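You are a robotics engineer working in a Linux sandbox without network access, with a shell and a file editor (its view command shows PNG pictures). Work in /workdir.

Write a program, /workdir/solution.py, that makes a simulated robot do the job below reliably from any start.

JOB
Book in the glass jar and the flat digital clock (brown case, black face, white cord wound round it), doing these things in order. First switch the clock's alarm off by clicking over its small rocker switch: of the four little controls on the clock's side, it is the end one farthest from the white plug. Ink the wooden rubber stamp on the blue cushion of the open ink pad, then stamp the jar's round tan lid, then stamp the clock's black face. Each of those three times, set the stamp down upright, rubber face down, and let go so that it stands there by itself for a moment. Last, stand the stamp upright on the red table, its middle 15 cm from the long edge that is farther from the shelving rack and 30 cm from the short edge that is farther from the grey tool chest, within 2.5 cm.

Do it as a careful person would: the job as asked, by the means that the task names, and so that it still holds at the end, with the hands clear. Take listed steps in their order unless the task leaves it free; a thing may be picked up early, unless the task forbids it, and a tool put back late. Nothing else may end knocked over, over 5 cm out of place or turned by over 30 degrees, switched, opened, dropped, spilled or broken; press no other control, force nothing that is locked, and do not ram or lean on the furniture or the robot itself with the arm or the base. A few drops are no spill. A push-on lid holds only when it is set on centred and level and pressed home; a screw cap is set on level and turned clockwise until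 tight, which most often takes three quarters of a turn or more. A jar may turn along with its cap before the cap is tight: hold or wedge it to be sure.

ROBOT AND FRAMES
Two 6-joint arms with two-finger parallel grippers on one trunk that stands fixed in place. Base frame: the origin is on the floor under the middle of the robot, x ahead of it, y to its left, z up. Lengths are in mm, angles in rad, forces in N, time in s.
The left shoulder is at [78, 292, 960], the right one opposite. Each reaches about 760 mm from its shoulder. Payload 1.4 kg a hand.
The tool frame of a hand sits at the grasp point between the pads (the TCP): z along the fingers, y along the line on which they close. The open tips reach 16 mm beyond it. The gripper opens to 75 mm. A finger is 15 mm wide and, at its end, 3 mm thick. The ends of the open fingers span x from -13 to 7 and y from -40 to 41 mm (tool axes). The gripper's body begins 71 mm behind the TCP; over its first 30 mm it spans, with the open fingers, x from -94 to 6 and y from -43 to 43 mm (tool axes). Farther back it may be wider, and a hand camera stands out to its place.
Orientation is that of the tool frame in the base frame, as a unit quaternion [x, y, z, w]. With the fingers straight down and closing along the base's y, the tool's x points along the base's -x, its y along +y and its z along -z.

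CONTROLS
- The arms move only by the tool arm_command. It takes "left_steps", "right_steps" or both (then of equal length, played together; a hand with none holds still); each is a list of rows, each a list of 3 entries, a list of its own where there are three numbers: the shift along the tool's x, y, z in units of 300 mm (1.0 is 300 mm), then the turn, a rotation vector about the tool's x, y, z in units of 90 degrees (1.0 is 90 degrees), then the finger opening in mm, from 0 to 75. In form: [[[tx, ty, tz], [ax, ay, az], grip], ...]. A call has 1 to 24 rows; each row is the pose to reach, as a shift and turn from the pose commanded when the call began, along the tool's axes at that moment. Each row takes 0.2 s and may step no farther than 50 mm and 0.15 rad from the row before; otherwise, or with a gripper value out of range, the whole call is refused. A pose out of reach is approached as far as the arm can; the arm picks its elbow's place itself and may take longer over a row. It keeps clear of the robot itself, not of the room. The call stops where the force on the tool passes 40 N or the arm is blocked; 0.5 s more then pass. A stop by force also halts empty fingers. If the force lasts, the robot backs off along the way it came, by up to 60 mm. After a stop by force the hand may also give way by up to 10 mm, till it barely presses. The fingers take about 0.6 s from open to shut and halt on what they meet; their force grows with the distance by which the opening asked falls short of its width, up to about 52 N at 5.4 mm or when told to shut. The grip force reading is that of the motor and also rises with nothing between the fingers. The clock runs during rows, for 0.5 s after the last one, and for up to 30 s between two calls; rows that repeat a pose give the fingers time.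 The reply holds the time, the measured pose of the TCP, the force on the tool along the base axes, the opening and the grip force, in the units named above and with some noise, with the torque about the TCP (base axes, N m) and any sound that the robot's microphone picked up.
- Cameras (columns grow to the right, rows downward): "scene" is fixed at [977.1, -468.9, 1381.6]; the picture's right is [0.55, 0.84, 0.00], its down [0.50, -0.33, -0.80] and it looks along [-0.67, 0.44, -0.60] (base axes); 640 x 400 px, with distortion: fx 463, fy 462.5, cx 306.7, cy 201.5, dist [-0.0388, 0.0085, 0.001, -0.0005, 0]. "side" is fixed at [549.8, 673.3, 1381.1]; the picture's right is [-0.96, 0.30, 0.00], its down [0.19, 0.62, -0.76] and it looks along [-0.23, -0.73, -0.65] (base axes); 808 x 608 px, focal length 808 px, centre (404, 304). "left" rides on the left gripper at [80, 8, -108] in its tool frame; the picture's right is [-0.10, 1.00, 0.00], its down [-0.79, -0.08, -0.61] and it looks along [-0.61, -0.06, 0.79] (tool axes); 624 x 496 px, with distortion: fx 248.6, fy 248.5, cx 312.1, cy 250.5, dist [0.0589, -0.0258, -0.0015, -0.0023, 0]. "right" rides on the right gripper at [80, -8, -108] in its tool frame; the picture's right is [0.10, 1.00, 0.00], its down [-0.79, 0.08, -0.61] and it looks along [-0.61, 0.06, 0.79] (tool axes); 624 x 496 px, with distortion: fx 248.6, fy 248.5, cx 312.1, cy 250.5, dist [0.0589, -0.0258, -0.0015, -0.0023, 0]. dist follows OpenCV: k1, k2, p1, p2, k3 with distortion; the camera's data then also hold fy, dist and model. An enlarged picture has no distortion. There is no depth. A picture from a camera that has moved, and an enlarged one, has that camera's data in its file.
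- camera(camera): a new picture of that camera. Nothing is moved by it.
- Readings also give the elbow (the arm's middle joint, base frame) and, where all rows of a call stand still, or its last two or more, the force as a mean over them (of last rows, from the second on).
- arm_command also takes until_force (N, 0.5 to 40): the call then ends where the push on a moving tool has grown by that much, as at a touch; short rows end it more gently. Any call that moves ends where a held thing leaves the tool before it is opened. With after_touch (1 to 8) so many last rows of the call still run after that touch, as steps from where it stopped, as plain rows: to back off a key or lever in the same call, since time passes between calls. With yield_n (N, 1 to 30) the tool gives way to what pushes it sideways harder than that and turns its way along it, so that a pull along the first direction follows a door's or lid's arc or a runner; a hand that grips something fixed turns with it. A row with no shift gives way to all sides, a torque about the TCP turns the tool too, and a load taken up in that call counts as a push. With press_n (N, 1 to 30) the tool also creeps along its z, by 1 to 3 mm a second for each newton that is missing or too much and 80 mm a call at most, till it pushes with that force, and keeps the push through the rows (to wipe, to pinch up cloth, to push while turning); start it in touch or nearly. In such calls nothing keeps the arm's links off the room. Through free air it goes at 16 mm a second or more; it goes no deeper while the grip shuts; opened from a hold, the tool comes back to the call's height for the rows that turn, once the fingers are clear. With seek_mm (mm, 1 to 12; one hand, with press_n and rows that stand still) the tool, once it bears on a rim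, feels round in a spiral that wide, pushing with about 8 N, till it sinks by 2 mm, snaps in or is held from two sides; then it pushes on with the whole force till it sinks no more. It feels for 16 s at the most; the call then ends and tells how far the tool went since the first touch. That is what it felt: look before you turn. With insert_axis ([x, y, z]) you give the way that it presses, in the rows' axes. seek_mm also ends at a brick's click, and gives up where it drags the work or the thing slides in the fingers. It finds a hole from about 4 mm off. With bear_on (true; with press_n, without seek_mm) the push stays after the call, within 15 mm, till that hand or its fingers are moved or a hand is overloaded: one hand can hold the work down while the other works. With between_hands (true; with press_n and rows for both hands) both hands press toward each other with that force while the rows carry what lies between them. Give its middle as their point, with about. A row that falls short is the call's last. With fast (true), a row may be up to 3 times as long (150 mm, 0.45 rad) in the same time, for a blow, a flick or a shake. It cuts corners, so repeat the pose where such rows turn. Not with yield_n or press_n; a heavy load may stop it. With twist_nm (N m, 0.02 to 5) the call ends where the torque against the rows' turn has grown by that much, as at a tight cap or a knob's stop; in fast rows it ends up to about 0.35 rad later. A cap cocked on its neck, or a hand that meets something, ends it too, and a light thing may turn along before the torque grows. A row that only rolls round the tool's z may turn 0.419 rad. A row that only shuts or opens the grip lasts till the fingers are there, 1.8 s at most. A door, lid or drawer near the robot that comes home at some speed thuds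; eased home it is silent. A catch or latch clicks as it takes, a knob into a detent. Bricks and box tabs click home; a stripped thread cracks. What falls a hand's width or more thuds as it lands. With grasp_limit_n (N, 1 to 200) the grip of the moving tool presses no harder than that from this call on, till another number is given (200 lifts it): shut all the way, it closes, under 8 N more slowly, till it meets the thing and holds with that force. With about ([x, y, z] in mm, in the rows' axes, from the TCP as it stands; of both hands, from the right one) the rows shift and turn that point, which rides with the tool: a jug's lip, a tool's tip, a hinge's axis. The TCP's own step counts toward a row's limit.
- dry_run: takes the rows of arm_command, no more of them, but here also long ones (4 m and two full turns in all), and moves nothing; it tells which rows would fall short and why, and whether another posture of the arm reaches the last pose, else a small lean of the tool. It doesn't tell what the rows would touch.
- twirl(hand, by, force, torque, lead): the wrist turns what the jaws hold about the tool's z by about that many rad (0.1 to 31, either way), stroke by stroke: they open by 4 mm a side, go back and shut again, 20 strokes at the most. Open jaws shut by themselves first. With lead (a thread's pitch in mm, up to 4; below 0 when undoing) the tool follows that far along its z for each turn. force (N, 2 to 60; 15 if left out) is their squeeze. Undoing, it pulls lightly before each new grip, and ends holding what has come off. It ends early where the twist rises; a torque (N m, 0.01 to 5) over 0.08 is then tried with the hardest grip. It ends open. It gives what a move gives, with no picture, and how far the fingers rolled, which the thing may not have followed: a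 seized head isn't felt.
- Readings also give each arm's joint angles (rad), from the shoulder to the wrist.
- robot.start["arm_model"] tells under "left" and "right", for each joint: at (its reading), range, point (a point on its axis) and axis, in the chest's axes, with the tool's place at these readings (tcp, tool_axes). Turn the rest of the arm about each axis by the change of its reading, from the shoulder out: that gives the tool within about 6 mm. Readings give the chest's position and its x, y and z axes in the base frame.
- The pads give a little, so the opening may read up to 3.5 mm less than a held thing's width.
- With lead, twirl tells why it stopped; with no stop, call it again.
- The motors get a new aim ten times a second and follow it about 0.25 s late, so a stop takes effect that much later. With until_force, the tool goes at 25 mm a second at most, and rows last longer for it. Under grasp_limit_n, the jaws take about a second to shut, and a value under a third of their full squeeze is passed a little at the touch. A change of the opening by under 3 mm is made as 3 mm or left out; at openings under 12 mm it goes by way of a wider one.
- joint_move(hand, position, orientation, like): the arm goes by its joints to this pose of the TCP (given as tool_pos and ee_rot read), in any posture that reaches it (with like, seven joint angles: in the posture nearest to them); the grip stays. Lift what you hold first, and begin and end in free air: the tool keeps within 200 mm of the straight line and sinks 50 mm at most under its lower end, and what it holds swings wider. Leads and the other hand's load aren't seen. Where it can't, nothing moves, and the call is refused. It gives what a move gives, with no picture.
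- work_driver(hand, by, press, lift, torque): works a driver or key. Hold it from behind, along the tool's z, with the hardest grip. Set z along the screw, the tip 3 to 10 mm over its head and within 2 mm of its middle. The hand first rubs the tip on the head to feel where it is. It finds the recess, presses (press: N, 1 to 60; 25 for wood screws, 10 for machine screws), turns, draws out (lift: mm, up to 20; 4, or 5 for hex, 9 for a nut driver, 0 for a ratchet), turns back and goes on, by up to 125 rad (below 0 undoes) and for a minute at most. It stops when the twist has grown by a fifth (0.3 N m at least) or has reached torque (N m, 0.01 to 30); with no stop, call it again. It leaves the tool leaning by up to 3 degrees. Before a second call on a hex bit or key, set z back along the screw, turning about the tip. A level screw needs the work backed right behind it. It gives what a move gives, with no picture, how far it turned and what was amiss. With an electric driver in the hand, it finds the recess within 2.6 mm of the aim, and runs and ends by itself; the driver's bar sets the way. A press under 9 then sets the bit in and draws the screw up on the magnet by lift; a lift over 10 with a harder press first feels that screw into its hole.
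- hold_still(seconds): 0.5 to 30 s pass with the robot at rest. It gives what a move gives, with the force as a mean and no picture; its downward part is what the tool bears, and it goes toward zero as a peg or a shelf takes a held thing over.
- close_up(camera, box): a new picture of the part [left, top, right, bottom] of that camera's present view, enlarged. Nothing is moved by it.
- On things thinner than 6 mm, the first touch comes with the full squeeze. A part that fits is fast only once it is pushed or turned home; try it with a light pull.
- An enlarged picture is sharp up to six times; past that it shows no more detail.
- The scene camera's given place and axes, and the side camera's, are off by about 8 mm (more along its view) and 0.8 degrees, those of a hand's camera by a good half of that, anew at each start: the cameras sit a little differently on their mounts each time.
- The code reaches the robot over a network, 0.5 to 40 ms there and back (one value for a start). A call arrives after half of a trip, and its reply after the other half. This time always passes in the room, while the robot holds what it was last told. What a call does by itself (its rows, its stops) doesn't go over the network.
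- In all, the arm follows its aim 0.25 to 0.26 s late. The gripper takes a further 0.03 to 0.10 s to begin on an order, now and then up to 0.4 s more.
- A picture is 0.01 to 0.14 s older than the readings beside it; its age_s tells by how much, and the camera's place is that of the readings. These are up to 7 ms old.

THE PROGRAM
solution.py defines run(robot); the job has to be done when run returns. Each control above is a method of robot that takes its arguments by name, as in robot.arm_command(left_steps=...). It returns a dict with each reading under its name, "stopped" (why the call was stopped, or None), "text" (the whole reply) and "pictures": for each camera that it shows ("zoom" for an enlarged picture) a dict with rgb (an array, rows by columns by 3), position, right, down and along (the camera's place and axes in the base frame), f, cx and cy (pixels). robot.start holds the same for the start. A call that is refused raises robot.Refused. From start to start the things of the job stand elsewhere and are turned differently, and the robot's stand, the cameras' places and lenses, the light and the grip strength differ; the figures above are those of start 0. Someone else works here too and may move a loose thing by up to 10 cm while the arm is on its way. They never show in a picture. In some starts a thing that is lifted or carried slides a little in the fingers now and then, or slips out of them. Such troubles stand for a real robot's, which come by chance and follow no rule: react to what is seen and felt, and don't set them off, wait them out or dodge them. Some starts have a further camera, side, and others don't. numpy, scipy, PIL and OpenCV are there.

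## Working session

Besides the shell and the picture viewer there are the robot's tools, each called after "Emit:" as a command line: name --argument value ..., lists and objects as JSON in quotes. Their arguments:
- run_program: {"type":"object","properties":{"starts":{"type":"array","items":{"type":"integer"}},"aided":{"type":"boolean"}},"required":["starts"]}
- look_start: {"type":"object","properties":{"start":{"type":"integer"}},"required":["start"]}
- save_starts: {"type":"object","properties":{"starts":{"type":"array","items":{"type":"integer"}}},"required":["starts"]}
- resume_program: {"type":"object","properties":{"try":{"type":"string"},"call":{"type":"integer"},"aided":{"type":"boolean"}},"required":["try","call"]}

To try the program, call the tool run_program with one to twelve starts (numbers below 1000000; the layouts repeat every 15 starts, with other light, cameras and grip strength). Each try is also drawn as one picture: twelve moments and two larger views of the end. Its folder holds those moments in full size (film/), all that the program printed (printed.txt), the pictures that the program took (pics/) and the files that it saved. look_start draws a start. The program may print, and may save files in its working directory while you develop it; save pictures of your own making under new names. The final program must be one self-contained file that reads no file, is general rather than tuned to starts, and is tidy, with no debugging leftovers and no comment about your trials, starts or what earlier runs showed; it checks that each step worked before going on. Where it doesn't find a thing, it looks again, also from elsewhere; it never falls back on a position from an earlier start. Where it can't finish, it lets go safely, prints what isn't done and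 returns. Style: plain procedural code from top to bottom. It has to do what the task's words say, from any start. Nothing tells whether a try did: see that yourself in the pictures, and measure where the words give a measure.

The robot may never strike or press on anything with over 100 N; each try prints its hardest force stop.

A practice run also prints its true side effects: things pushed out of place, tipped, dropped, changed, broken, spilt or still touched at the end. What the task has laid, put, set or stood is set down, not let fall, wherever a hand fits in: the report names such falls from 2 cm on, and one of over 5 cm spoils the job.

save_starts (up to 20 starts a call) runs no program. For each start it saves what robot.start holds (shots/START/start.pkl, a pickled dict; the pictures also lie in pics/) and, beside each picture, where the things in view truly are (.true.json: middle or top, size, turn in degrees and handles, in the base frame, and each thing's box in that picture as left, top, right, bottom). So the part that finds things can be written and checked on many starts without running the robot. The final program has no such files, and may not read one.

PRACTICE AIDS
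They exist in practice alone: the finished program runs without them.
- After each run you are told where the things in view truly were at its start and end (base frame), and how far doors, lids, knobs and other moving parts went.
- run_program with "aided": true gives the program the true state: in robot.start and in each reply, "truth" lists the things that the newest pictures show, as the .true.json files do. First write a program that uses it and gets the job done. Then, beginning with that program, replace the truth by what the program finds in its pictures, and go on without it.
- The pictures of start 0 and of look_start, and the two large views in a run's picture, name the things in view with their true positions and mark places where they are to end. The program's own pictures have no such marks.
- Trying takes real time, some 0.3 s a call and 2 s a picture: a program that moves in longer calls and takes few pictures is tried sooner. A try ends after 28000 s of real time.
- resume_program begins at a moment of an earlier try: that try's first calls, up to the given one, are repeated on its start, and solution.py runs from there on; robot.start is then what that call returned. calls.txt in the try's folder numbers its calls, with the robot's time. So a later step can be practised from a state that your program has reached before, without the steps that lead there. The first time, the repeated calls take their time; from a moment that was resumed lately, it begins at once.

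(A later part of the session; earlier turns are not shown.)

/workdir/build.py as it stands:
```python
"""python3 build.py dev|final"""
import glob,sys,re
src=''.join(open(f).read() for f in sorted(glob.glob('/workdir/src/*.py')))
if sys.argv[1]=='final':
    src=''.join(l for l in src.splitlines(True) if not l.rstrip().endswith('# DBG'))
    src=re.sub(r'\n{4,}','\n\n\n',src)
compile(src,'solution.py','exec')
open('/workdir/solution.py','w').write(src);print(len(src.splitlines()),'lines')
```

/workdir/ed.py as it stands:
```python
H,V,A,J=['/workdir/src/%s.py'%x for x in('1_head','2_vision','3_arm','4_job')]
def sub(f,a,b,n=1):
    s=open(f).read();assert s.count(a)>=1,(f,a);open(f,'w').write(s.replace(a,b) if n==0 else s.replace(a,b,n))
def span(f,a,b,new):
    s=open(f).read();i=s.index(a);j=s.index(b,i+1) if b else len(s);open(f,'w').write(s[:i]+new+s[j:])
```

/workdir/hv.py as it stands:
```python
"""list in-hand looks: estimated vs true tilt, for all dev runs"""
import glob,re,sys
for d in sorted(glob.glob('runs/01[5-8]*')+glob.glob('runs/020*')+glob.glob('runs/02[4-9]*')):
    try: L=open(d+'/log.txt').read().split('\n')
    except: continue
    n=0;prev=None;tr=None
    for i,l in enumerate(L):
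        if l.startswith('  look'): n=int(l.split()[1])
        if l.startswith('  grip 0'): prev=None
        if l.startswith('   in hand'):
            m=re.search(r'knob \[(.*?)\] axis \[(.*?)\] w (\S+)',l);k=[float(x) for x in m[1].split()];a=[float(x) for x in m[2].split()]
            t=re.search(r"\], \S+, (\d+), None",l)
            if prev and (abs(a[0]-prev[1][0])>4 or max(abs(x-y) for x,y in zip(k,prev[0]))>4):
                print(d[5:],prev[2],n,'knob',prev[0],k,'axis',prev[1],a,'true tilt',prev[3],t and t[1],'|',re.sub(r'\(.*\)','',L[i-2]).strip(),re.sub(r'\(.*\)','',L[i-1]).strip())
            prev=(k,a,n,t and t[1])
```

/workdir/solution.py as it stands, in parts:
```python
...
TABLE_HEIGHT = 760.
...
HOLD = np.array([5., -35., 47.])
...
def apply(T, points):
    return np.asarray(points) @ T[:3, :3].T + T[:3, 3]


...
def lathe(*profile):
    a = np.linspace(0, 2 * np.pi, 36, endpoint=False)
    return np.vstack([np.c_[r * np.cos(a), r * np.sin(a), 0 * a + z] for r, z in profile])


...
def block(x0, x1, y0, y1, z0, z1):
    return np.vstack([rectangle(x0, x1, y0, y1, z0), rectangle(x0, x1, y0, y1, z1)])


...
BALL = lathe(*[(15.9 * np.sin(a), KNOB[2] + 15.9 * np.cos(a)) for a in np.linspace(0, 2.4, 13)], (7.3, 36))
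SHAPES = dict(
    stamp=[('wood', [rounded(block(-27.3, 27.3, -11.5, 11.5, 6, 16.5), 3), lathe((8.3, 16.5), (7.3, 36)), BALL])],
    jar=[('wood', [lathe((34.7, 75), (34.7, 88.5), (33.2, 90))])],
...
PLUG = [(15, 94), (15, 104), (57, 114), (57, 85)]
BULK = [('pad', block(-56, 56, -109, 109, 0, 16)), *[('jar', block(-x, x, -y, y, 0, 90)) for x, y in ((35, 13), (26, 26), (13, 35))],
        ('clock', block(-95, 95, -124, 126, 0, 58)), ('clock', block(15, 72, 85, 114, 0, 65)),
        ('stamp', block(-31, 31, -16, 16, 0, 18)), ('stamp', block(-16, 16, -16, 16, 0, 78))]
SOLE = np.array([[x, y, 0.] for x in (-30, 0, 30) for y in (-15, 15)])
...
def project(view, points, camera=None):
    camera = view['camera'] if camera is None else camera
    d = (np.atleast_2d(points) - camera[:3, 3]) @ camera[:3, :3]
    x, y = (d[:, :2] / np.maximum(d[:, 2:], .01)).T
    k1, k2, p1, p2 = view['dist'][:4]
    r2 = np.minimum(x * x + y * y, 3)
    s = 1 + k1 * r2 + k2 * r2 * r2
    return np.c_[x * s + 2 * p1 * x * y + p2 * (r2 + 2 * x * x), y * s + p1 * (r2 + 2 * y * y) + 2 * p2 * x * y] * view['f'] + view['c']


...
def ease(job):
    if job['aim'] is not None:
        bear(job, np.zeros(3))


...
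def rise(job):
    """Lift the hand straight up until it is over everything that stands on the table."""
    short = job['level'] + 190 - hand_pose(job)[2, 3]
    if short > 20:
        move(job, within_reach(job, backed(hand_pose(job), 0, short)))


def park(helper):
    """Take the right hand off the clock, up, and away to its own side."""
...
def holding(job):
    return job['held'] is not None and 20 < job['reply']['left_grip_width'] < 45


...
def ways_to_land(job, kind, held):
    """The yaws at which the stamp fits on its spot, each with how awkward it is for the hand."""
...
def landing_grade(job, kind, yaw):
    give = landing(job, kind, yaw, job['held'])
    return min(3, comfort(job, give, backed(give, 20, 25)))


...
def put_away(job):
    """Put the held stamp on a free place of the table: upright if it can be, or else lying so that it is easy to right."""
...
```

```bash
cd /workdir; cat src/4_job.py
```

```text
# Looking

def look(job, box=None):
    """A new view from the hand's camera, or an enlarged one of a box in it."""
    if box is None:
        view = make_view(job, job['robot'].camera(camera='left')['pictures']['left'])
    else:
        view = make_view(job, job['robot'].close_up(camera='left', box=box)['pictures']['zoom'])
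    CALLS[0] += 1  # DBG
    job['n'] = view['n'] = job.get('n', 0) + 1  # DBG
    log('  look', view['n'], '#', CALLS[0])  # DBG
    TAPE.append(('view', view['n'], CALLS[0], {k: v for k, v in job['reply'].items() if k != 'pictures'}, {k: job[k] for k in ('gains', 'lens', 'twist', 'level', 'held')}, dict(job['places'])))  # DBG
    if holding(job):
        follow_held(job, view)
    return view


def holding(job):
    return job['held'] is not None and 20 < job['reply']['left_grip_width'] < 45


def follow_held(job, view):
    """Update how the stamp sits in the fingers, and hide it from the fits of other things."""
    last = view['tool'] @ job['held']
    cover(view, last, [CROWN])    # it lies in shade, so its edge misleads
    found = fit(view, 'stamp', last, [3, 3, 3, .02, .02, .05])
    note('held', view, found)  # DBG
    if found['share'] < .8:
        knob, axis = apply(last, KNOB), view['tool'][:3, 1]
        swung = [pose(knob, axis * angle) @ pose(-knob) @ last for angle in np.radians([0, -12, 12, -25, 25, -45, 45, -70, 70])]
        other = best_fit(view, 'stamp', swung, [6, 6, 6, .15, .15, .15])
        if other and other['share'] > found['share'] + .2 and np.linalg.norm(apply(other['pose'], KNOB) - knob) < 15:
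            found = other
    if convincing(found, .1):
        job['held'] = inverse(view['tool']) @ found['pose']
    log('   in hand: knob', apply(job['held'], KNOB), 'axis', np.degrees(np.arctan2(job['held'][:2, 2], -job['held'][2, 2])), 'w', job['reply']['left_grip_width'], truth(job, 'rubber stamp'))  # DBG
    cover(view, view['tool'] @ job['held'], SHAPES['stamp'][0][1] + [BULK[-2][1]])


def righted(T):
    return pose(T[:3, 3], UP * yaw_of(T)) if upright(T) else T


def search(job, view, kind, last=None):
    """The best fit of a thing anywhere in a picture. The stamp may also lie, or be on top of something."""
    if kind != 'stamp':
        guesses = guesses_for(view, kind, job['level'])
        if kind == 'clock' and last is not None:    # when it is half hidden, its corners look alike
            guesses = [last] + [T for T in guesses if T[:3, 0] @ last[:3, 0] > .7]
        return best_fit(view, kind, guesses, [30, 30, 6, .015, .015, .5])
    levels = job['level'] + np.array([5, 45, 90])
    guesses = [T for z in levels for T in guesses_for(view, kind, z)] + [T for z in levels[:2] for T in lying_guesses(view, z)]
    return best_fit(view, kind, [T for T in guesses if radius(job, T[:3, 3]) < 780], [30, 30, 12, .12, .12, .5])


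def follow(job, view, kind):
    """Update a thing's place from a picture, or forget it if it is gone. Tells whether it still is about where it was."""
    last = job['places'][kind]
    found = fit(view, kind, last, [8, 8, 4, .012, .012, .08] if upright(last) else [8, 8, 4, .08, .08, .08])
    note('near', view, found)  # DBG
    if found['sought'] > 30 and not convincing(found, -.08):
        other = search(job, view, kind, last)
        if other and distance(other['pose'], last) < 160 and merit(other) > 1.25 * merit(found):
            found = other
    if convincing(found, .1):
        job['places'][kind] = righted(found['pose'])
        if distance(found['pose'], last) >= 20: log('MOVED', kind, brief(last), brief(found['pose']))  # DBG
        return distance(found['pose'], last) < 20 and found['pose'][:3, 0] @ last[:3, 0] > .9
    if found['sought'] > 30 and found['share'] < .3:
        log('LOST', kind)  # DBG
        job['lost'][kind] = job['places'].pop(kind)
    return kind in job['places']


def go_to_lookout(job, number):
    place, tilt = LOOKOUTS[number]
    place = np.array(place, float)
    travel(job, hand_at(place, bearing(job, place), np.radians(tilt)))


def find(job, kind):
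    """Make sure that a thing's place is known, looking from one lookout after another if it is not."""
    for last in (job['lost'].get(kind), None):
        for number in range(len(LOOKOUTS)):
            if kind in job['places']:
                return
            rise(job)
            go_to_lookout(job, number)
            found = search(job, look(job), kind, last)
            if found:
                job['places'][kind] = righted(found['pose'])
                log('FOUND', kind, brief(found['pose']), truth(job, 'rubber stamp', 'lid', 'ink pad'))  # DBG
    if kind not in job['places']:
        raise RuntimeError('the %s is nowhere to be seen' % kind)


def survey(job):
    """Calibrate the hand and find all the things, from as many lookouts as it takes."""
    views = [make_view(job, job['reply']['pictures']['left'])]
    for number in range(len(LOOKOUTS)):
        go_to_lookout(job, number)
        views.append(look(job))
        if number == 0:
            continue
        calibrate_lens(job, views)
        for kinds, spread in ((THINGS[:-1], [30, 30, 25, .07, .07, .5]), (THINGS, [30, 30, 6, .015, .015, .5])):
            for view in views:
                seat_view(job, view)
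            sightings = [best_fit(view, kind, guesses_for(view, kind, job['level']), spread) for view in views for kind in kinds]
            if any(sightings):
                calibrate_hand(job, views, [s for s in sightings if s])
        log('survey', {k: brief(T) for k, T in job['places'].items()})  # DBG
        if len(job['places']) == len(THINGS):
            return
    for kind in THINGS:
        find(job, kind)


# The alarm

def press_pose(job, back, up=0.):
    """The shut hand before the rocker's raised half, rolled so that a fingertip's edge crosses the rocker's edge."""
    clock = job['places']['clock']
    hand = hand_at(apply(clock, PUSH), yaw_of(clock) - np.radians(85), np.radians(52), FINGERTIP)
    return backed(hand, back, up) @ pose(turn=UP * np.pi / 2)


def looks_on(job, view):
    """How much better (-1 to 1) an enlarged picture of the rocker suits its 'on' shape than its 'off' shape."""
    pivot = job['places']['clock'] @ pose(PIVOT)
    x, y = np.clip(project(view, pivot[:3, 3])[0], 60, np.array(view['value'].shape[::-1]) - 60).astype(int).tolist()
    zoom = look(job, [x - 52, y - 41, x + 52, y + 41])
    on, off = [max(fit(zoom, state, pivot @ pose((dx, 0, dz)), [2, 2, 2, .01, .01, .02], (24, 14, 7, 4, 3))['share']
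                   for dx in (-4, 0, 4) for dz in (-3, 3)) for state in ('on', 'off')]
    log('ROCKER on/off', on, off, truth(job, 'alarm switch'))  # DBG
    return on - off


def hold_clock(job, helper):
    """Bear down on the clock with the right hand, since the rocker takes more force than the clock's friction gives."""
    spot = apply(job['places']['clock'], HOLD)
    touch = hand_at(spot, bearing(helper, spot), np.radians(30), FINGERTIP)
    helper['grip'] = 0
    if move(helper, backed(touch, 70, 150)) and move(helper, backed(touch, 0, 35)) and lower(helper, touch, 7, 31):
        log('HOLD', apply(inverse(job['places']['clock']) @ hand_pose(helper), FINGERTIP) - HOLD, np.array(helper['reply']['right_wrist_force']))  # DBG
        bear(helper, -20 * UP)
    log('HOLD', apply(inverse(job['places']['clock']) @ hand_pose(helper), FINGERTIP) - HOLD, np.array(helper['reply']['right_wrist_force']))  # DBG


def press_rocker(job):
    """Set the fingertip on the rocker and push harder and harder, until it clicks or the fingertip strays."""
    for back, within in ((25, 3), (8, 2), (3, 1.5)):
        if not (settle(job, press_pose(job, back), within) and follow(job, look(job), 'clock')):
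            return False
    settle(job, press_pose(job, 0), 1, rounds=3)
    for force in range(2, 28, 2):
        if 'click' in job['reply']['text']:
            break
        if job['reply']['stopped'] or not follow(job, look(job), 'clock'):
            return False
        clock = job['places']['clock']
        stray = apply(inverse(clock) @ hand_pose(job), FINGERTIP) - PUSH
        log('  tip', force, stray, np.array(job['reply']['left_wrist_force']) @ clock[:3, :3], truth(job, 'alarm switch'))  # DBG
        if (abs(stray) > [5.5, 6, 7.5]).any():
            return False
        bear(job, force * clock[:3, :3] @ ([.09, -1, -.05] - np.clip(.04 * stray, -.15, .15) * [1, 0, 1]))
    return 'click' in job['reply']['text']


def switch_alarm_off(job, helper):
    off_below = -.15
    set_grip(job, 0)
    for _ in range(7):
        find(job, 'clock')
        if not travel(job, press_pose(job, 45, 55)):
            continue
        view = look(job)
        if not follow(job, view, 'clock'):
            continue
        if looks_on(job, view) < off_below:
            return set_grip(job, OPEN)
        hold_clock(job, helper)
        clicked = press_rocker(job)
        off_below = max(off_below, .12 if clicked else -.03)    # a push, and more so a click, makes up for an unclear picture
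        ease(job)
        move(job, backed(hand_pose(job), 30, 5))
        park(helper)
    raise RuntimeError('the rocker does not click over')


# The stamp

def spot_on(job, kind):
    """Where the stamp is to stand on a thing, its long side along x; for 'aside', a free place on the table."""
    if kind not in ('table', 'aside'):
        return job['places'][kind] @ pose(SPOTS[kind])
    table = job['places']['table'].copy()
    table[2, 3] = np.median([T[2, 3] for other, T in job['places'].items() if other != 'stamp'])    # those were seen from nearer
    if kind == 'table':
        return table @ pose(SPOTS[kind])
    spots = apply(table, [(x, -y, 0) for x in range(90, 300, 20) for y in range(90, 300, 20)])
    crowded = sum(ground_under(job, spots, margin, ['stamp']) > job['level'] + 5 for margin in (45., 65., 85.))
    return pose(spots[np.argmin(100 * crowded + [abs(radius(job, spot) - 390) for spot in spots])])


def landing(job, kind, yaw, held):
    """The hand's pose when the stamp, held like this, stands on its spot turned by yaw."""
    return spot_on(job, kind) @ pose(turn=UP * yaw) @ inverse(held)


def peek(hand):
    """A pose from which the camera sees past the carried stamp to where it is to go."""
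    return backed(hand, 45 + 110 * max(0, np.pi - lean_of(hand) - .8), 55)


def strain(job, hand):
    """How far (rad, about squared) the hand is turned from its easiest posture at that place."""
    return 3 - np.trace(hand_at(hand[:3, 3], bearing(job, hand[:3, 3]), .7)[:3, :3].T @ hand[:3, :3])


def ways_to_land(job, kind, held):
    """The yaws at which the stamp fits on its spot, each with how awkward it is for the hand."""
    spot, ways = spot_on(job, kind), []
    lane = spot_on(job, 'clock') if kind == 'jar' and 'clock' in job['places'] else None
    for yaw in (0, np.pi) if kind in ('pad', 'clock') else np.radians(np.arange(0, 360, 12)):
        cost = strain(job, spot @ pose(turn=UP * yaw) @ inverse(held))
        if lane is not None:    # it should also stand well for being carried on to the clock
            cost += np.sin(yaw_of(lane) - bearing(job, lane[:3, 3]) - yaw_of(spot) - yaw + bearing(job, spot[:3, 3])) ** 2
        ways.append((cost, yaw))
    return sorted(ways)[:10]


def comfort(job, hand, approach, floor=0.):
    """How freely the hand can be there and get there: from 0 (not at all) to 4. At a pinch it may graze the pad."""
    grade = np.searchsorted([0, 8, 15, 15], headroom(job, hand, ['stamp'], floor))
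    grade = grade or int(headroom(job, hand, ['stamp', 'pad'], floor) > 0)
    for T in (hand, backed(hand, 0, 20), approach):
        grade = grade and min(grade, np.searchsorted([.05, .12, .3, .5], reach_margin(job, T)))
    return grade


def grasps_of(job, stamp, askew):
    """Poses of the hand in which the fingers close level on the knob; on a lying stamp, across it or askew."""
    knob = apply(stamp, KNOB)
    if upright(stamp):
        return [hand_at(knob, bearing(job, knob) + swing, tilt, GRASP)
                for swing in np.radians(np.arange(-90, 91, 10)) for tilt in np.radians(np.arange(28, 73, 4))]
    return [hand_at(knob, np.arctan2(stamp[1, 2], stamp[0, 2]) + np.radians(end + side * askew), tilt, SHALLOW_GRASP)
            for end in (0, 180) for side in (1, -1) for tilt in np.radians(np.arange(-38, 47, 6))]


def plan_grasp(job, kind, askew):
    """The easiest grasp of the stamp with which it can be stood on `kind` (if that is given), or None."""
    stamp, best, least = job['places']['stamp'], None, 0
    floor = 0. if upright(stamp) else apply(stamp, np.r_[SOLE, BALL])[:, 2].min() - job['level'] - 12
    takes, grades = grasps_of(job, stamp, askew), {}
    for _, k, yaw in sorted((strain(job, take) + cost, k, yaw) for k, take in enumerate(takes)
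                            for cost, yaw in (ways_to_land(job, kind, inverse(take) @ stamp) if kind else [(0, 0)])):
        if k not in grades:
            grades[k] = comfort(job, takes[k], takes[k] @ pose(UP * -65), floor)
        grade = grades[k]
        if kind and grade > least:
            give = landing(job, kind, yaw, inverse(takes[k]) @ stamp)
            grade = min(grade, comfort(job, give, peek(give)))
        if grade > least:
            best, least = takes[k], grade
            chosen = np.degrees([heading_of(best) - bearing(job, best[:3, 3]), np.pi - lean_of(best), yaw] + ([heading_of(give) - bearing(job, give[:3, 3]), np.pi - lean_of(give)] if kind else []))  # DBG
        if least == 4:
            break
    if least: log('PLAN', kind, chosen, least, askew)  # DBG
    return best


def landing_grade(job, kind, yaw):
    give = landing(job, kind, yaw, job['held'])
    return min(3, comfort(job, give, backed(give, 20, 25)))


def plan_landing(job, kind):
    """The yaw at which the stamp, as it now sits in the fingers, is best stood on `kind`, or None if it cannot be."""
    grade, yaw = max(((landing_grade(job, kind, yaw), yaw) for _, yaw in ways_to_land(job, kind, job['held'])), key=lambda way: way[0])
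    return yaw if grade else None


def release(job):
    """Open the fingers and draw them back from the stamp."""
    job['held'] = None
    set_grip(job, OPEN)
    move(job, within_reach(job, hand_pose(job) @ pose(UP * -65)))


def pick_up(job, kind):
    """Take the stamp by its knob, in a way that suits its next place; failing that, only to put it down better."""
    def take(back):
        knob = apply(job['places']['stamp'], KNOB)
        return pose(knob - planned_knob) @ grasp @ pose(UP * -back)

    find(job, 'stamp')
    hook_move(job, 'stamp')  # DBG
    planned_knob = apply(job['places']['stamp'], KNOB)
    purposes, job['grip'] = [(kind, 0), ('aside', 0)], OPEN
    if not upright(job['places']['stamp']):
        purposes, job['grip'] = [('aside', 0), ('aside', 15), (None, 0), (None, 20), (None, 40)], 52
    for purpose, askew in purposes:
        grasp = plan_grasp(job, purpose, askew)
        if grasp is not None:
            break
    else:
        raise RuntimeError('the stamp cannot be taken where it is')
    if not (travel(job, take(65)) and follow(job, look(job), 'stamp')):
        return False
    for back, within in ((20, 3), (0, 1.5)):
        if not (settle(job, take(back), within) and follow(job, look(job), 'stamp')):
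            release(job)
            return False
    if distance(hand_pose(job), take(0)) > 3:
        settle(job, take(0), 1.5)
    set_grip(job, 0, grasp_limit_n=30)
    job['held'] = inverse(hand_pose(job)) @ job['places'].pop('stamp')
    if holding(job):
        settle(job, backed(hand_pose(job), 0, 25), 7, rounds=2)
        look(job)
    if holding(job) and purpose != kind:
        put_away(job)
    return holding(job)


def off_spot(job, kind, stamp):
    return np.linalg.norm((stamp - spot_on(job, kind))[:2, 3])


def set_down(job, kind, yaw):
    """Stand the held stamp on its spot and let go of it; stops short if the stamp or the spot is not as expected."""
    def give(up=0.):
        return backed(landing(job, kind, yaw, job['held']), 3, up)    # at the touch, the wrist yields a little outward

    def all_well():
        if not holding(job):
            return False
        view = look(job)
        return on_table or follow(job, view, kind)

    on_table = kind in ('table', 'aside')
    doubt = 16 if on_table else 8
    hook_drop(job, kind, peek(give())); hook_move(job, kind)  # DBG
    if not (travel(job, within_reach(job, peek(give()))) and all_well() and landing_grade(job, kind, yaw)
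            and travel(job, give(doubt + 8)) and all_well()
            and lower(job, give(), 2.5, doubt) and all_well() and off_spot(job, kind, hand_pose(job) @ job['held']) < 9):
        log('NOT SET', kind, holding(job))  # DBG
        if holding(job):
            settle(job, backed(hand_pose(job), 0, 25), 7, rounds=2)
        return False
    job['places']['stamp'] = righted(hand_pose(job) @ job['held'])
    log('  release at', (inverse(spot_on(job, kind)) @ job['places']['stamp'])[:3, 3], truth(job, 'rubber stamp'))  # DBG
    release(job)
    job['reply'] = job['robot'].hold_still(seconds=2)
    CALLS[0] += 1  # DBG
    return True


def stands_on(job, kind):
    """Whether the stamp is seen to stand upright on its spot."""
    view = look(job)
    follow(job, view, 'stamp')
    if 'stamp' not in job['places']:
        return False
    stamp = job['places']['stamp']
    cover(view, stamp, SHAPES['stamp'][0][1] + [BULK[-2][1]])
    if kind != 'table':
        follow(job, view, kind)
    log('STOOD', kind, kind in job['places'] and (inverse(spot_on(job, kind)) @ stamp)[:3, 3], truth(job, 'rubber stamp', dict(pad='ink pad', jar='lid', clock='digital clock').get(kind)))  # DBG
    return kind in job['places'] and upright(stamp) and off_spot(job, kind, stamp) < 14


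def measures_right(job):
    """Measure the stamp against the table's edges in one picture, and correct the table's place by what that shows."""
    put, seen = job['places']['stamp'], False
    for share, height in ((.45, 240), (.3, 280)):    # with the arm folded and the hand upright, its height is read truly
        place = between(job['places']['table'], spot_on(job, 'table'), share)[:3, 3] + UP * height
        travel(job, hand_at(place, np.arctan2(*(put[:3, 3] - place)[1::-1]), .1))
        view = look(job)
        stamp, table = [best_fit(view, kind, guesses_for(view, kind, TABLE_HEIGHT), [30, 30, .1, .01, .01, .5])
                        for kind in ('stamp', 'table')]
        if stamp and distance(stamp['pose'], put) < 50:
            seen = True
            if table:
                job['places']['table'] = pose((put - stamp['pose'])[:3, 3]) @ righted(table['pose'])
                log('MEASURED', share, (inverse(spot_on(job, 'table')) @ put)[:3, 3], truth(job, 'rubber stamp', 'red table'))  # DBG
                break
    if not seen:
        del job['places']['stamp']
    return seen and off_spot(job, 'table', put) < 15


def put_away(job):
    """Put the held stamp on a free place of the table: upright if it can be, or else lying so that it is easy to right."""
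    yaw = plan_landing(job, 'aside')
    if (yaw is not None and set_down(job, 'aside', yaw)) or not holding(job):
        return
    ways = []
    for turn in np.radians(np.arange(0, 360, 10)):
        hand = pose(turn=UP * turn) @ hand_pose(job)
        corners = apply(hand @ job['held'], np.vstack([SOLE, BALL]))
        hand = pose(spot_on(job, 'aside')[:3, 3] - np.r_[corners[:, :2].mean(0), corners[:, 2].min()]) @ hand
        outward = (pose(turn=-UP * bearing(job, hand[:3, 3])) @ hand @ job['held'])[0, 2]
        ways.append((reach_margin(job, hand) > .1, -abs(outward + .25), hand))    # best across the arm, the knob a little inward
    down = max(ways, key=lambda way: way[:2])[2]
    log('LAID', [(w[0], round(w[1], 1)) for w in ways if w[0]][::3])  # DBG
    if travel(job, backed(down, 0, 25)):
        lower(job, down, 3, 16)
    job['places']['stamp'] = righted(hand_pose(job) @ job['held'])
    release(job)


def stand_stamp_on(job, kind):
    for _ in range(12):
        log('TRY', kind, job['reply']['time'])  # DBG
        if job['held'] is not None and not holding(job):
            log('DROPPED', truth(job, 'rubber stamp'))  # DBG
            release(job)
        find(job, kind)
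        if not (holding(job) or pick_up(job, kind)):
            continue
        yaw = plan_landing(job, kind)
        if yaw is None:
            log('ASIDE')  # DBG
            put_away(job)
        elif set_down(job, kind, yaw) and stands_on(job, kind) and (kind != 'table' or measures_right(job)):
            return
    raise RuntimeError('the stamp does not come to stand on the ' + kind)


def run(robot):
    start = robot.start
    job = dict(robot=robot, side='left', reply=start, model=start['arm_model']['left'], chest=pose(start['chest position']),
               gains=grey_gains(start['pictures']['left']['rgb']), lens=LENS, twist=np.eye(4), level=TABLE_HEIGHT,
               places={}, lost={}, held=None, grip=OPEN, aim=None)
    helper = dict(job, side='right', model=start['arm_model']['right'])
    left_to_do = ['switch the alarm off', 'ink the stamp', "stamp the jar's lid", "stamp the clock's face", 'stand the stamp on the table']
    TEST['rng'] = rng = np.random.default_rng(int(start['pictures']['left']['rgb'].sum()))  # DBG
    try:
        park(helper)
        survey(job)
        switch_alarm_off(job, helper)
        left_to_do.pop(0)
        for kind in ('pad', 'jar', 'clock', 'table'):
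            stand_stamp_on(job, kind)
            left_to_do.pop(0)
        print('Done.')
    except Exception as trouble:
        log(traceback.format_exc())  # DBG
        print('Stopped: %s. Not done: %s.' % (trouble, '; '.join(left_to_do)))
        ease(job)
        park(helper)
        if holding(job):
            put_away(job)
        rise(job)
    finally:  # DBG
        pickle.dump(TAPE, open('tape.pkl', 'wb'))  # DBG
```

```bash
cd /workdir; cat > e30.py <<'EOF'
from ed import *
sub(H,"SHAPES = dict(\n","CROWN = lathe((15, 64), (10, 80))\nSHAPES = dict(\n")
sub(J,"    spot = apply(job['places']['clock'], HOLD)\n","    spot = np.r_[apply(job['places']['clock'], HOLD)[:2], TABLE_HEIGHT + HOLD[2]]\n")
sub(H,"""BULK = [('pad', block(-56, 56, -109, 109, 0, 16)), *[('jar', block(-x, x, -y, y, 0, 90)) for x, y in ((35, 13), (26, 26), (13, 35))],
""","""BULK = [('pad', block(-56, 56, -109, 109, 0, 16)),
        *[('jar', block(-x, x, -y, y, 0, 90)) for x, y in ((35, 13), (26, 26), (13, 35))],
""")
sub(V,"""    return np.c_[x * s + 2 * p1 * x * y + p2 * (r2 + 2 * x * x), y * s + p1 * (r2 + 2 * y * y) + 2 * p2 * x * y] * view['f'] + view['c']
""","""    bent = np.c_[x * s + 2 * p1 * x * y + p2 * (r2 + 2 * x * x), y * s + p1 * (r2 + 2 * y * y) + 2 * p2 * x * y]
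    return bent * view['f'] + view['c']
""")
sub(J,"""    grade, yaw = max(((landing_grade(job, kind, yaw), yaw) for _, yaw in ways_to_land(job, kind, job['held'])), key=lambda way: way[0])
""","""    ways = [(landing_grade(job, kind, yaw), yaw) for _, yaw in ways_to_land(job, kind, job['held'])]
    grade, yaw = max(ways, key=lambda way: way[0])
""")
sub(J,"""    left_to_do = ['switch the alarm off', 'ink the stamp', "stamp the jar's lid", "stamp the clock's face", 'stand the stamp on the table']
""","""    left_to_do = ['switch the alarm off', 'ink the stamp', "stamp the jar's lid", "stamp the clock's face",
                  'stand the stamp on the table']
""")
sub(J,"""        ease(job)
        park(helper)
        if holding(job):
            put_away(job)
        rise(job)
    finally:  # DBG
""","""        withdraw(job, helper)
    finally:  # DBG
""")
sub(J,"""def run(robot):
""","""def withdraw(job, helper):
    \"\"\"Leave things safe: no push on anything, the stamp put down, and both hands clear.\"\"\"
    try:
        ease(job)
        park(helper)
        if holding(job):
            put_away(job)
        rise(job)
    except job['robot'].Refused as trouble:
        print('The hands could not be drawn clear: %s' % trouble)


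def run(robot):
""")
print('ok')
EOF
python3 e30.py && python3 build.py dev && (python3 -m pyflakes solution.py 2>&1 | head; python3 - <<'EOF'
import ast,builtins
src=open('/workdir/solution.py').read();t=ast.parse(src)
defined=set(dir(builtins))
for n in ast.walk(t):
    if isinstance(n,(ast.FunctionDef,)):defined.add(n.name)
    if isinstance(n,ast.arg):defined.add(n.arg)
    if isinstance(n,ast.Name) and isinstance(n.ctx,ast.Store):defined.add(n.id)
    if isinstance(n,ast.alias):defined.add((n.asname or n.name).split('.')[0])
    if isinstance(n,ast.ExceptHandler) and n.name:defined.add(n.name)
print('undefined',{n.id for n in ast.walk(t) if isinstance(n,ast.Name) and n.id not in defined})
ns={'__name__':'lib'};exec(compile(src,'s','exec'),ns);print('import ok')
EOF
)
```

```text
ok
1187 lines
python3.13: No module named pyflakes
undefined set()
import ok
```

Emit:
run_program --starts '[108,117,114,26]' --aided true

```text
start 108: the program ran to its end; ended at 321 s after 196 calls; force stops 0; side effects: none; picture: runs/026_start108/film.png
truly, at the start (base frame, mm): alarm switch middle [505.0, -136.0, 786.0], turned to 12.0 degrees (shut -12.0, open 12.0); rubber stamp middle [530.0, 106.0, 799.0], turned -135.0 degrees; ink pad top [425.0, 18.0, 774.0], turned -138.0 degrees; lid middle [643.0, 134.0, 837.0], turned -135.0 degrees; digital clock middle [621.0, -196.0, 785.0], turned -135.0 degrees; red table top [1150.0, 351.0, 760.0], turned -135.0 degrees; ink pad middle [449.0, -9.0, 768.0], turned -138.0 degrees; alarm set button middle [528.0, -113.0, 786.0], slid to -0.0 (shut 0.0, open 2.0); minute button middle [548.0, -94.0, 786.0], slid to -0.0 (shut 0.0, open 2.0); frosted glass jar middle [643.0, 134.0, 797.0], turned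 -135.0 degrees; hour button middle [572.0, -70.0, 786.0], slid to -0.0 (shut 0.0, open 2.0); clock plug middle [579.0, -97.0, 814.0], turned -42.0 degrees
truly, at the end (base frame, mm): alarm switch middle [505.0, -135.0, 786.0], turned to -12.0 degrees (shut -12.0, open 12.0); rubber stamp middle [558.0, 226.0, 799.0], turned -98.0 degrees; ink pad top [425.0, 18.0, 774.0], turned -138.0 degrees; lid middle [643.0, 134.0, 837.0], turned -135.0 degrees; digital clock middle [622.0, -196.0, 785.0], turned -135.0 degrees; red table top [1150.0, 351.0, 760.0], turned -135.0 degrees; ink pad middle [449.0, -9.0, 768.0], turned -138.0 degrees; frosted glass jar middle [643.0, 134.0, 797.0], turned -135.0 degrees; hour button middle [572.0, -70.0, 786.0], slid to -0.0 (shut 0.0, open 2.0); minute button middle [548.0, -94.0, 786.0], slid to -0.0 (shut 0.0, open 2.0); clock plug middle [579.0, -97.0, 814.0], turned -42.0 degrees; alarm set button middle [528.0, -114.0, 786.0], slid to -0.0 (shut 0.0, open 2.0); number 6 strip outlet middle [652.0, -29.0, 789.0], slid to -0.0 (shut 0.0, open 0.0); number 5 strip outlet middle [694.0, 29.0, 789.0], slid to -0.0 (shut 0.0, open 0.0); number 4 strip outlet middle [737.0, 86.0, 789.0], slid to -0.0 (shut 0.0, open 0.0); power strip middle [719.0, 14.0, 779.0], turned -127.0 degrees
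truly, parts that move: alarm switch turns from -12 (shut) to 12 (open) degrees: 12 at the start, -12 to 12 on the way, -12 at the end; alarm set button slides from 0 (shut) to 2 (open) mm: -0 at the start, -0 to -0 on the way, -0 at the end; minute button slides from 0 (shut) to 2 (open) mm: -0 at the start, -0 to -0 on the way, -0 at the end; hour button slides from 0 (shut) to 2 (open) mm: -0 at the start, -0 to -0 on the way, -0 at the end; number 6 strip outlet slides from 0 (shut) to 0 (open) mm: -0 at the start, -0 to -0 on the way, -0 at the end; number 5 strip outlet slides from 0 (shut) to 0 (open) mm: -0 at the start, -0 to -0 on the way, -0 at the end; number 3 strip outlet slides from 0 (shut) to 0 (open) mm: -0 at the start, -0 to -0 on the way, -0 at the end; number 4 strip outlet slides from 0 (shut) to 0 (open) mm: -0 at the start, -0 to -0 on the way, -0 at the end
Done.

start 117: the program ran to its end; ended at 312 s after 192 calls; force stops 0; side effects: none; picture: runs/026_start117/film.png
truly, at the start (base frame, mm): alarm switch middle [469.0, -100.0, 786.0], turned to 12.0 degrees (shut -12.0, open 12.0); rubber stamp middle [495.0, 142.0, 799.0], turned -135.0 degrees; ink pad top [373.0, 109.0, 774.0], turned -161.0 degrees; lid middle [608.0, 170.0, 837.0], turned -135.0 degrees; digital clock middle [586.0, -161.0, 785.0], turned -135.0 degrees; red table top [1115.0, 386.0, 760.0], turned -135.0 degrees; ink pad middle [385.0, 75.0, 768.0], turned -161.0 degrees; minute button middle [513.0, -58.0, 786.0], slid to -0.0 (shut 0.0, open 2.0); alarm set button middle [493.0, -78.0, 786.0], slid to -0.0 (shut 0.0, open 2.0); clock plug middle [544.0, -62.0, 814.0], turned -42.0 degrees; frosted glass jar middle [608.0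, 170.0, 797.0], turned -135.0 degrees; number 6 strip outlet middle [616.0, 7.0, 789.0], slid to -0.0 (shut 0.0, open 0.0); number 5 strip outlet middle [659.0, 64.0, 789.0], slid to -0.0 (shut 0.0, open 0.0); clock cord middle [562.0, -140.0, 792.0]
truly, at the end (base frame, mm): alarm switch middle [470.0, -100.0, 786.0], turned to -12.0 degrees (shut -12.0, open 12.0); rubber stamp middle [524.0, 258.0, 799.0], turned -98.0 degrees; ink pad top [373.0, 109.0, 774.0], turned -161.0 degrees; lid middle [608.0, 170.0, 837.0], turned -135.0 degrees; digital clock middle [586.0, -161.0, 785.0], turned -135.0 degrees; red table top [1115.0, 386.0, 760.0], turned -135.0 degrees; ink pad middle [385.0, 75.0, 768.0], turned -161.0 degrees; frosted glass jar middle [608.0, 170.0, 797.0], turned -135.0 degrees; hour button middle [537.0, -35.0, 786.0], slid to -0.0 (shut 0.0, open 2.0); minute button middle [513.0, -59.0, 786.0], slid to -0.0 (shut 0.0, open 2.0); clock plug middle [544.0, -62.0, 814.0], turned -42.0 degrees; alarm set button middle [493.0, -78.0, 786.0], slid to -0.0 (shut 0.0, open 2.0); number 6 strip outlet middle [616.0, 7.0, 789.0], slid to -0.0 (shut 0.0, open 0.0); number 5 strip outlet middle [659.0, 64.0, 789.0], slid to -0.0 (shut 0.0, open 0.0); number 4 strip outlet middle [702.0, 121.0, 789.0], slid to -0.0 (shut 0.0, open 0.0); power strip middle [684.0, 49.0, 779.0], turned -127.0 degrees
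truly, parts that move: alarm switch turns from -12 (shut) to 12 (open) degrees: 12 at the start, -12 to 12 on the way, -12 at the end; minute button slides from 0 (shut) to 2 (open) mm: -0 at the start, -0 to -0 on the way, -0 at the end; alarm set button slides from 0 (shut) to 2 (open) mm: -0 at the start, -0 to -0 on the way, -0 at the end; number 6 strip outlet slides from 0 (shut) to 0 (open) mm: -0 at the start, -0 to -0 on the way, -0 at the end; number 5 strip outlet slides from 0 (shut) to 0 (open) mm: -0 at the start, -0 to -0 on the way, -0 at the end; number 3 strip outlet slides from 0 (shut) to 0 (open) mm: -0 at the start, -0 to -0 on the way, -0 at the end; hour button slides from 0 (shut) to 2 (open) mm: -0 at the start, -0 to -0 on the way, -0 at the end; number 4 strip outlet slides from 0 (shut) to 0 (open) mm: -0 at the start, -0 to -0 on the way, -0 at the end
Done.

start 114: the program ran to its end; ended at 292 s after 181 calls; force stops 0; side effects: none; picture: runs/026_start114/film.png
truly, at the start (base frame, mm): alarm switch middle [434.0, -65.0, 786.0], turned to 12.0 degrees (shut -12.0, open 12.0); rubber stamp middle [460.0, 177.0, 799.0], turned -135.0 degrees; ink pad top [353.0, 213.0, 774.0], turned 103.0 degrees; lid middle [573.0, 205.0, 837.0], turned -135.0 degrees; digital clock middle [551.0, -126.0, 785.0], turned -135.0 degrees; red table top [1079.0, 421.0, 760.0], turned -135.0 degrees; ink pad middle [318.0, 205.0, 768.0], turned 103.0 degrees; frosted glass jar middle [573.0, 205.0, 797.0], turned -135.0 degrees; minute button middle [477.0, -23.0, 786.0], slid to -0.0 (shut 0.0, open 2.0); hour button middle [502.0, 1.0, 786.0], slid to -0.0 (shut 0.0, open 2.0); alarm set button middle [457.0, -43.0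, 786.0], slid to -0.0 (shut 0.0, open 2.0); clock plug middle [509.0, -27.0, 814.0], turned -42.0 degrees; number 6 strip outlet middle [581.0, 42.0, 789.0], slid to -0.0 (shut 0.0, open 0.0); number 5 strip outlet middle [624.0, 99.0, 789.0], slid to -0.0 (shut 0.0, open 0.0); clock cord middle [527.0, -105.0, 792.0]; upright masking tape strip middle [686.0, -284.0, 862.0], turned -132.0 degrees
truly, at the end (base frame, mm): alarm switch middle [434.0, -65.0, 786.0], turned to -12.0 degrees (shut -12.0, open 12.0); rubber stamp middle [494.0, 280.0, 799.0], turned -99.0 degrees; ink pad top [353.0, 213.0, 774.0], turned 103.0 degrees; lid middle [573.0, 205.0, 837.0], turned -135.0 degrees; digital clock middle [551.0, -126.0, 785.0], turned -135.0 degrees; red table top [1079.0, 421.0, 760.0], turned -135.0 degrees; ink pad middle [318.0, 205.0, 768.0], turned 103.0 degrees; frosted glass jar middle [573.0, 205.0, 797.0], turned -135.0 degrees; hour button middle [502.0, 1.0, 786.0], slid to -0.0 (shut 0.0, open 2.0); minute button middle [477.0, -23.0, 786.0], slid to -0.0 (shut 0.0, open 2.0); clock plug middle [509.0, -27.0, 814.0], turned -42.0 degrees; alarm set button middle [457.0, -43.0, 786.0], slid to -0.0 (shut 0.0, open 2.0); number 6 strip outlet middle [581.0, 42.0, 789.0], slid to -0.0 (shut 0.0, open 0.0); number 5 strip outlet middle [624.0, 99.0, 789.0], slid to -0.0 (shut 0.0, open 0.0); number 4 strip outlet middle [666.0, 157.0, 789.0], slid to -0.0 (shut 0.0, open 0.0); power strip middle [649.0, 84.0, 779.0], turned -127.0 degrees
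truly, parts that move: alarm switch turns from -12 (shut) to 12 (open) degrees: 12 at the start, -12 to 12 on the way, -12 at the end; minute button slides from 0 (shut) to 2 (open) mm: -0 at the start, -0 to -0 on the way, -0 at the end; hour button slides from 0 (shut) to 2 (open) mm: -0 at the start, -0 to -0 on the way, -0 at the end; alarm set button slides from 0 (shut) to 2 (open) mm: -0 at the start, -0 to -0 on the way, -0 at the end; number 6 strip outlet slides from 0 (shut) to 0 (open) mm: -0 at the start, -0 to -0 on the way, -0 at the end; number 5 strip outlet slides from 0 (shut) to 0 (open) mm: -0 at the start, -0 to -0 on the way, -0 at the end; number 3 strip outlet slides from 0 (shut) to 0 (open) mm: -0 at the start, -0 to -0 on the way, -0 at the end; number 4 strip outlet slides from 0 (shut) to 0 (open) mm: -0 at the start, -0 to -0 on the way, -0 at the end
Done.

start 26: the program ran to its end; ended at 309 s after 190 calls; force stops 0; side effects: none; picture: runs/026_start26/film.png
truly, at the start (base frame, mm): alarm switch middle [434.0, -65.0, 786.0], turned to 12.0 degrees (shut -12.0, open 12.0); rubber stamp middle [460.0, 177.0, 799.0], turned -135.0 degrees; ink pad top [295.0, 120.0, 774.0], turned -128.0 degrees; lid middle [573.0, 205.0, 837.0], turned -135.0 degrees; digital clock middle [551.0, -126.0, 785.0], turned -135.0 degrees; red table top [1079.0, 421.0, 760.0], turned -135.0 degrees; ink pad middle [324.0, 98.0, 768.0], turned -128.0 degrees; minute button middle [477.0, -23.0, 786.0], slid to -0.0 (shut 0.0, open 2.0); alarm set button middle [457.0, -43.0, 786.0], slid to -0.0 (shut 0.0, open 2.0); clock plug middle [509.0, -26.0, 814.0], turned -42.0 degrees; frosted glass jar middle [573.0, 205.0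, 797.0], turned -135.0 degrees; number 6 strip outlet middle [581.0, 42.0, 789.0], slid to -0.0 (shut 0.0, open 0.0); number 5 strip outlet middle [624.0, 99.0, 789.0], slid to -0.0 (shut 0.0, open 0.0); clock cord middle [527.0, -105.0, 792.0]; upright masking tape strip middle [686.0, -284.0, 862.0], turned -132.0 degrees; power strip middle [649.0, 85.0, 779.0], turned -127.0 degrees
truly, at the end (base frame, mm): alarm switch middle [434.0, -65.0, 786.0], turned to -12.0 degrees (shut -12.0, open 12.0); rubber stamp middle [490.0, 295.0, 799.0], turned -87.0 degrees; ink pad top [295.0, 120.0, 774.0], turned -128.0 degrees; lid middle [573.0, 205.0, 837.0], turned -135.0 degrees; digital clock middle [551.0, -126.0, 785.0], turned -135.0 degrees; red table top [1079.0, 421.0, 760.0], turned -135.0 degrees; ink pad middle [324.0, 98.0, 768.0], turned -128.0 degrees; frosted glass jar middle [573.0, 205.0, 797.0], turned -135.0 degrees; hour button middle [501.0, 1.0, 786.0], slid to -0.0 (shut 0.0, open 2.0); minute button middle [477.0, -23.0, 786.0], slid to -0.0 (shut 0.0, open 2.0); clock plug middle [508.0, -27.0, 814.0], turned -42.0 degrees; alarm set button middle [457.0, -43.0, 786.0], slid to -0.0 (shut 0.0, open 2.0); number 6 strip outlet middle [581.0, 42.0, 789.0], slid to -0.0 (shut 0.0, open 0.0); number 5 strip outlet middle [624.0, 99.0, 789.0], slid to -0.0 (shut 0.0, open 0.0); number 4 strip outlet middle [666.0, 157.0, 789.0], slid to -0.0 (shut 0.0, open 0.0); power strip middle [649.0, 85.0, 779.0], turned -127.0 degrees
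truly, parts that move: alarm switch turns from -12 (shut) to 12 (open) degrees: 12 at the start, -12 to 12 on the way, -12 at the end; minute button slides from 0 (shut) to 2 (open) mm: -0 at the start, -0 to -0 on the way, -0 at the end; alarm set button slides from 0 (shut) to 2 (open) mm: -0 at the start, -0 to -0 on the way, -0 at the end; number 6 strip outlet slides from 0 (shut) to 0 (open) mm: -0 at the start, -0 to -0 on the way, -0 at the end; number 5 strip outlet slides from 0 (shut) to 0 (open) mm: -0 at the start, -0 to -0 on the way, -0 at the end; number 3 strip outlet slides from 0 (shut) to 0 (open) mm: -0 at the start, -0 to -0 on the way, -0 at the end; hour button slides from 0 (shut) to 2 (open) mm: -0 at the start, -0 to -0 on the way, -0 at the end; flash rate dial turns from 0 (shut) to 270 (open) degrees: 0 at the start, 0 to 0 on the way, 0 at the end
Done.
```

```bash
cd /workdir; ls runs | tail -5; python3 sm.py 026 200 | cut -c1-230; python3 hv.py 026 2>&1 | tail -8
```

```text
025_start127
026_start108
026_start114
026_start117
026_start26
start26 t 309.0 R0.72/0.41 click@8 R0.36/0.47 pad[-0.9 -4.8 1.3] jar[ 2.9 -1.8 -2.3] clock[-1.8 -4.3 0.6] table[ 0.6 -1.8 -3.5] M0.45 [ 1.2 3. -1.5] true 6 1
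start108 t 320.8 R0.83/0.5 click@8 R0.46/0.63 pad[ 0.9 -2.3 0.6] jar[-0.3 0.7 -1.9] clock[ 0.8 -3. -2.3] table[-0.4 -1.1 -5.7] M0.45 [ 2.6 5.5 -5.5] true 4 4
start114 t 291.6 <MOVED clock (548.6 -138.1 772.0 yaw 45.1 lean 0.0) (528.5 -136.8 790.0 yaw 46.0 t28.8> R0.73/0.41 click@8 R0.45/0.62 pad[-1.5 -1.3 1.4] jar[-0.9 2.1 -0.6] clock[ 0.1 -1.4 -0. ] table[ 4.6 -2. 4.4] M0
start117 t 312.0 R0.7/0.4 click@8 R0.43/0.44 pad[ 1.7 -3.1 -0.9] jar[-0.5 0.7 -2. ] clock[-1.4 -1.1 0.4] table[ 1.3 -2.7 -3.4] M0.45 [ 0.7 2.9 -3.3] true 3 1
024_start103 33 34 knob [-3.7, 0.1, -5.0] [1.2, 1.8, -8.8] axis [-47.0, -0.4] [-40.5, 2.2] true tilt 0 1 | held stamp  72 0.67 best9 stamp  89 0.82
024_start103 34 35 knob [1.2, 1.8, -8.8] [-3.2, -0.1, -5.1] axis [-40.5, 2.2] [-45.9, -0.9] true tilt 1 7 | held stamp  69 0.65 best9 stamp  93 0.85
024_start108 33 34 knob [-2.2, 0.1, -4.7] [-5.1, -0.4, 2.1] axis [-63.4, 0.1] [-74.0, -4.1] true tilt 0 1 | held stamp  61 0.58 best9 stamp  70 0.7
024_start113 16 17 knob [1.6, 0.5, -6.3] [4.9, 1.6, -6.7] axis [-38.6, 1.3] [-34.0, 2.6] true tilt 0 2 | held stamp  69 0.72 best9 stamp  80 0.83
024_start113 31 32 knob [-0.7, 0.5, -3.4] [5.4, 1.4, -3.1] axis [-39.6, -0.0] [-33.3, 3.3] true tilt 0 3 | held stamp  62 0.65 best9 stamp  79 0.82
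024_start117 34 35 knob [-0.7, -0.2, -5.0] [9.1, 1.0, -12.2] axis [-51.5, 0.4] [-39.2, 1.6] true tilt 0 1 | held stamp  54 0.56 best9 stamp  67 0.68
024_start117 35 36 knob [9.1, 1.0, -12.2] [1.6, 0.4, -7.3] axis [-39.2, 1.6] [-48.0, 1.1] true tilt 1 12 | held stamp  63 0.64 best9 stamp  77 0.81
024_start117 43 44 knob [-0.7, -0.8, -2.1] [3.1, -0.4, -5.5] axis [-52.0, 0.7] [-47.3, -1.0] true tilt 2 1 | held stamp  69 0.72 best9 stamp  80 0.83
```

```bash
cd /workdir
python3 build.py final; grep -n "DBG\|TEST\|log(\|note(\|truth\|pickle\|open(\|hook" solution.py; awk 'length>130 {print FNR": "length}' solution.py
python3 - <<'EOF'
import ast,builtins,re
src=open('/workdir/solution.py').read();t=ast.parse(src)
defined=set(dir(builtins));used=set()
for n in ast.walk(t):
    if isinstance(n,(ast.FunctionDef,)):defined.add(n.name)
    if isinstance(n,ast.arg):defined.add(n.arg)
    if isinstance(n,ast.Name):(defined if isinstance(n.ctx,ast.Store) else used).add(n.id)
    if isinstance(n,ast.alias):defined.add((n.asname or n.name).split('.')[0])
    if isinstance(n,ast.ExceptHandler) and n.name:defined.add(n.name)
print('undefined',used-defined);print('unused',defined-used-set(dir(builtins)))
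ns={'__name__':'lib'};exec(compile(src,'s','exec'),ns);print('import ok')
EOF
grep -n "#" solution.py; sed -n 1,35p solution.py
```

```text
1114 lines
undefined set()
unused {'_', 'run'}
import ok
31:# Geometry
90:# Shapes: for each thing, groups of convex parts with the colour that fills them
139:# Pictures
229:# Fitting outlines to a picture
290:            keep &= (points[:, 2] > 7) | (abs(points[:, 0]) > 27)    # a white label covers one long side
312:        agree[:] = False    # one edge alone does not fix the corner
331:# First guesses
405:# Calibration of the hand
465:# The arm
604:        patience = int(np.clip(1 + 2 * gaps[-1] / step, doubt / 8, 6))    # sticking joints also halt the hand for a while
678:# Looking
698:    cover(view, last, [CROWN])    # it lies in shade, so its edge misleads
719:        if kind == 'clock' and last is not None:    # when it is half hidden, its corners look alike
785:# The alarm
846:        off_below = max(off_below, .12 if clicked else -.03)    # a push, and more so a click, makes up for an unclear picture
853:# The stamp
860:    table[2, 3] = np.median([T[2, 3] for other, T in job['places'].items() if other != 'stamp'])    # those were seen from nearer
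889:        if lane is not None:    # it should also stand well for being carried on to the clock
995:        return backed(landing(job, kind, yaw, job['held']), 3, up)    # at the touch, the wrist yields a little outward
1033:    for share, height in ((.45, 240), (.3, 280)):    # with the arm folded and the hand upright, its height is read truly
1060:        ways.append((reach_margin(job, hand) > .1, -abs(outward + .25), hand))    # best across the arm, the knob a little inward
"""Switch the clock's alarm off, ink the stamp, stamp the jar's lid and the clock, and stand the stamp on its spot.

The left arm does the job, guided by its own camera. Things are found by fitting their known outlines to a picture.
Poses are 4 x 4 matrices in the base frame; a thing's origin is the middle of its foot. Lengths are in mm.
"""
import cv2
import numpy as np
from scipy.spatial.transform import Rotation

UP = np.array([0., 0., 1.])
LENS = np.array([80., 8., -107.6])
FINGER = np.array([[-31.7, .3, -21.5], [-17.6, 0, -1.1], [-3.5, -.2, 13.5], [5.9, 0, 14.3], [10.7, 0, 8.7],
                   [8.2, 2.1, 11.4], [8, 4.2, 1], [7.6, 7, -13.4], [9.4, 12.7, -31.4]])
OPEN = 75
ELBOW, STRETCHED = 3, .3
STIFFNESS = np.array([80., 80., 80., 80., 20., 10., 10.])
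KNOB = np.array([0., 0., 61.5])
SPOTS = dict(pad=(0, 0, 13), jar=(0, 0, 90), clock=(-16, 70, 47), table=(300, -150, 0))
TABLE_HEIGHT = 760.
SURE = dict(table=.4, clock=.5)
CONTROLS = (55.2, 21.2, -7.1, -39.6)
PANEL = 122.
GRASP, SHALLOW_GRASP = np.array([-3., 0., -2.]), np.array([-1., 0., 7.])
FINGERTIP = np.array([0., 0., 15.])
PIVOT = np.array([CONTROLS[3], PANEL, 26.])
PUSH = PIVOT + [7.5, 7.5, -3.5]
HOLD = np.array([5., -35., 47.])
LOOKOUTS = [((430, 80, 1000), 15), ((340, 160, 960), 40), ((290, 190, 1010), 5), ((400, 260, 990), 20), ((360, 20, 990), 20)]


# Geometry

def pose(place=(0, 0, 0), turn=(0, 0, 0)):
    T = np.eye(4)
    T[:3, :3], T[:3, 3] = cv2.Rodrigues(np.array(turn, float))[0], place
```

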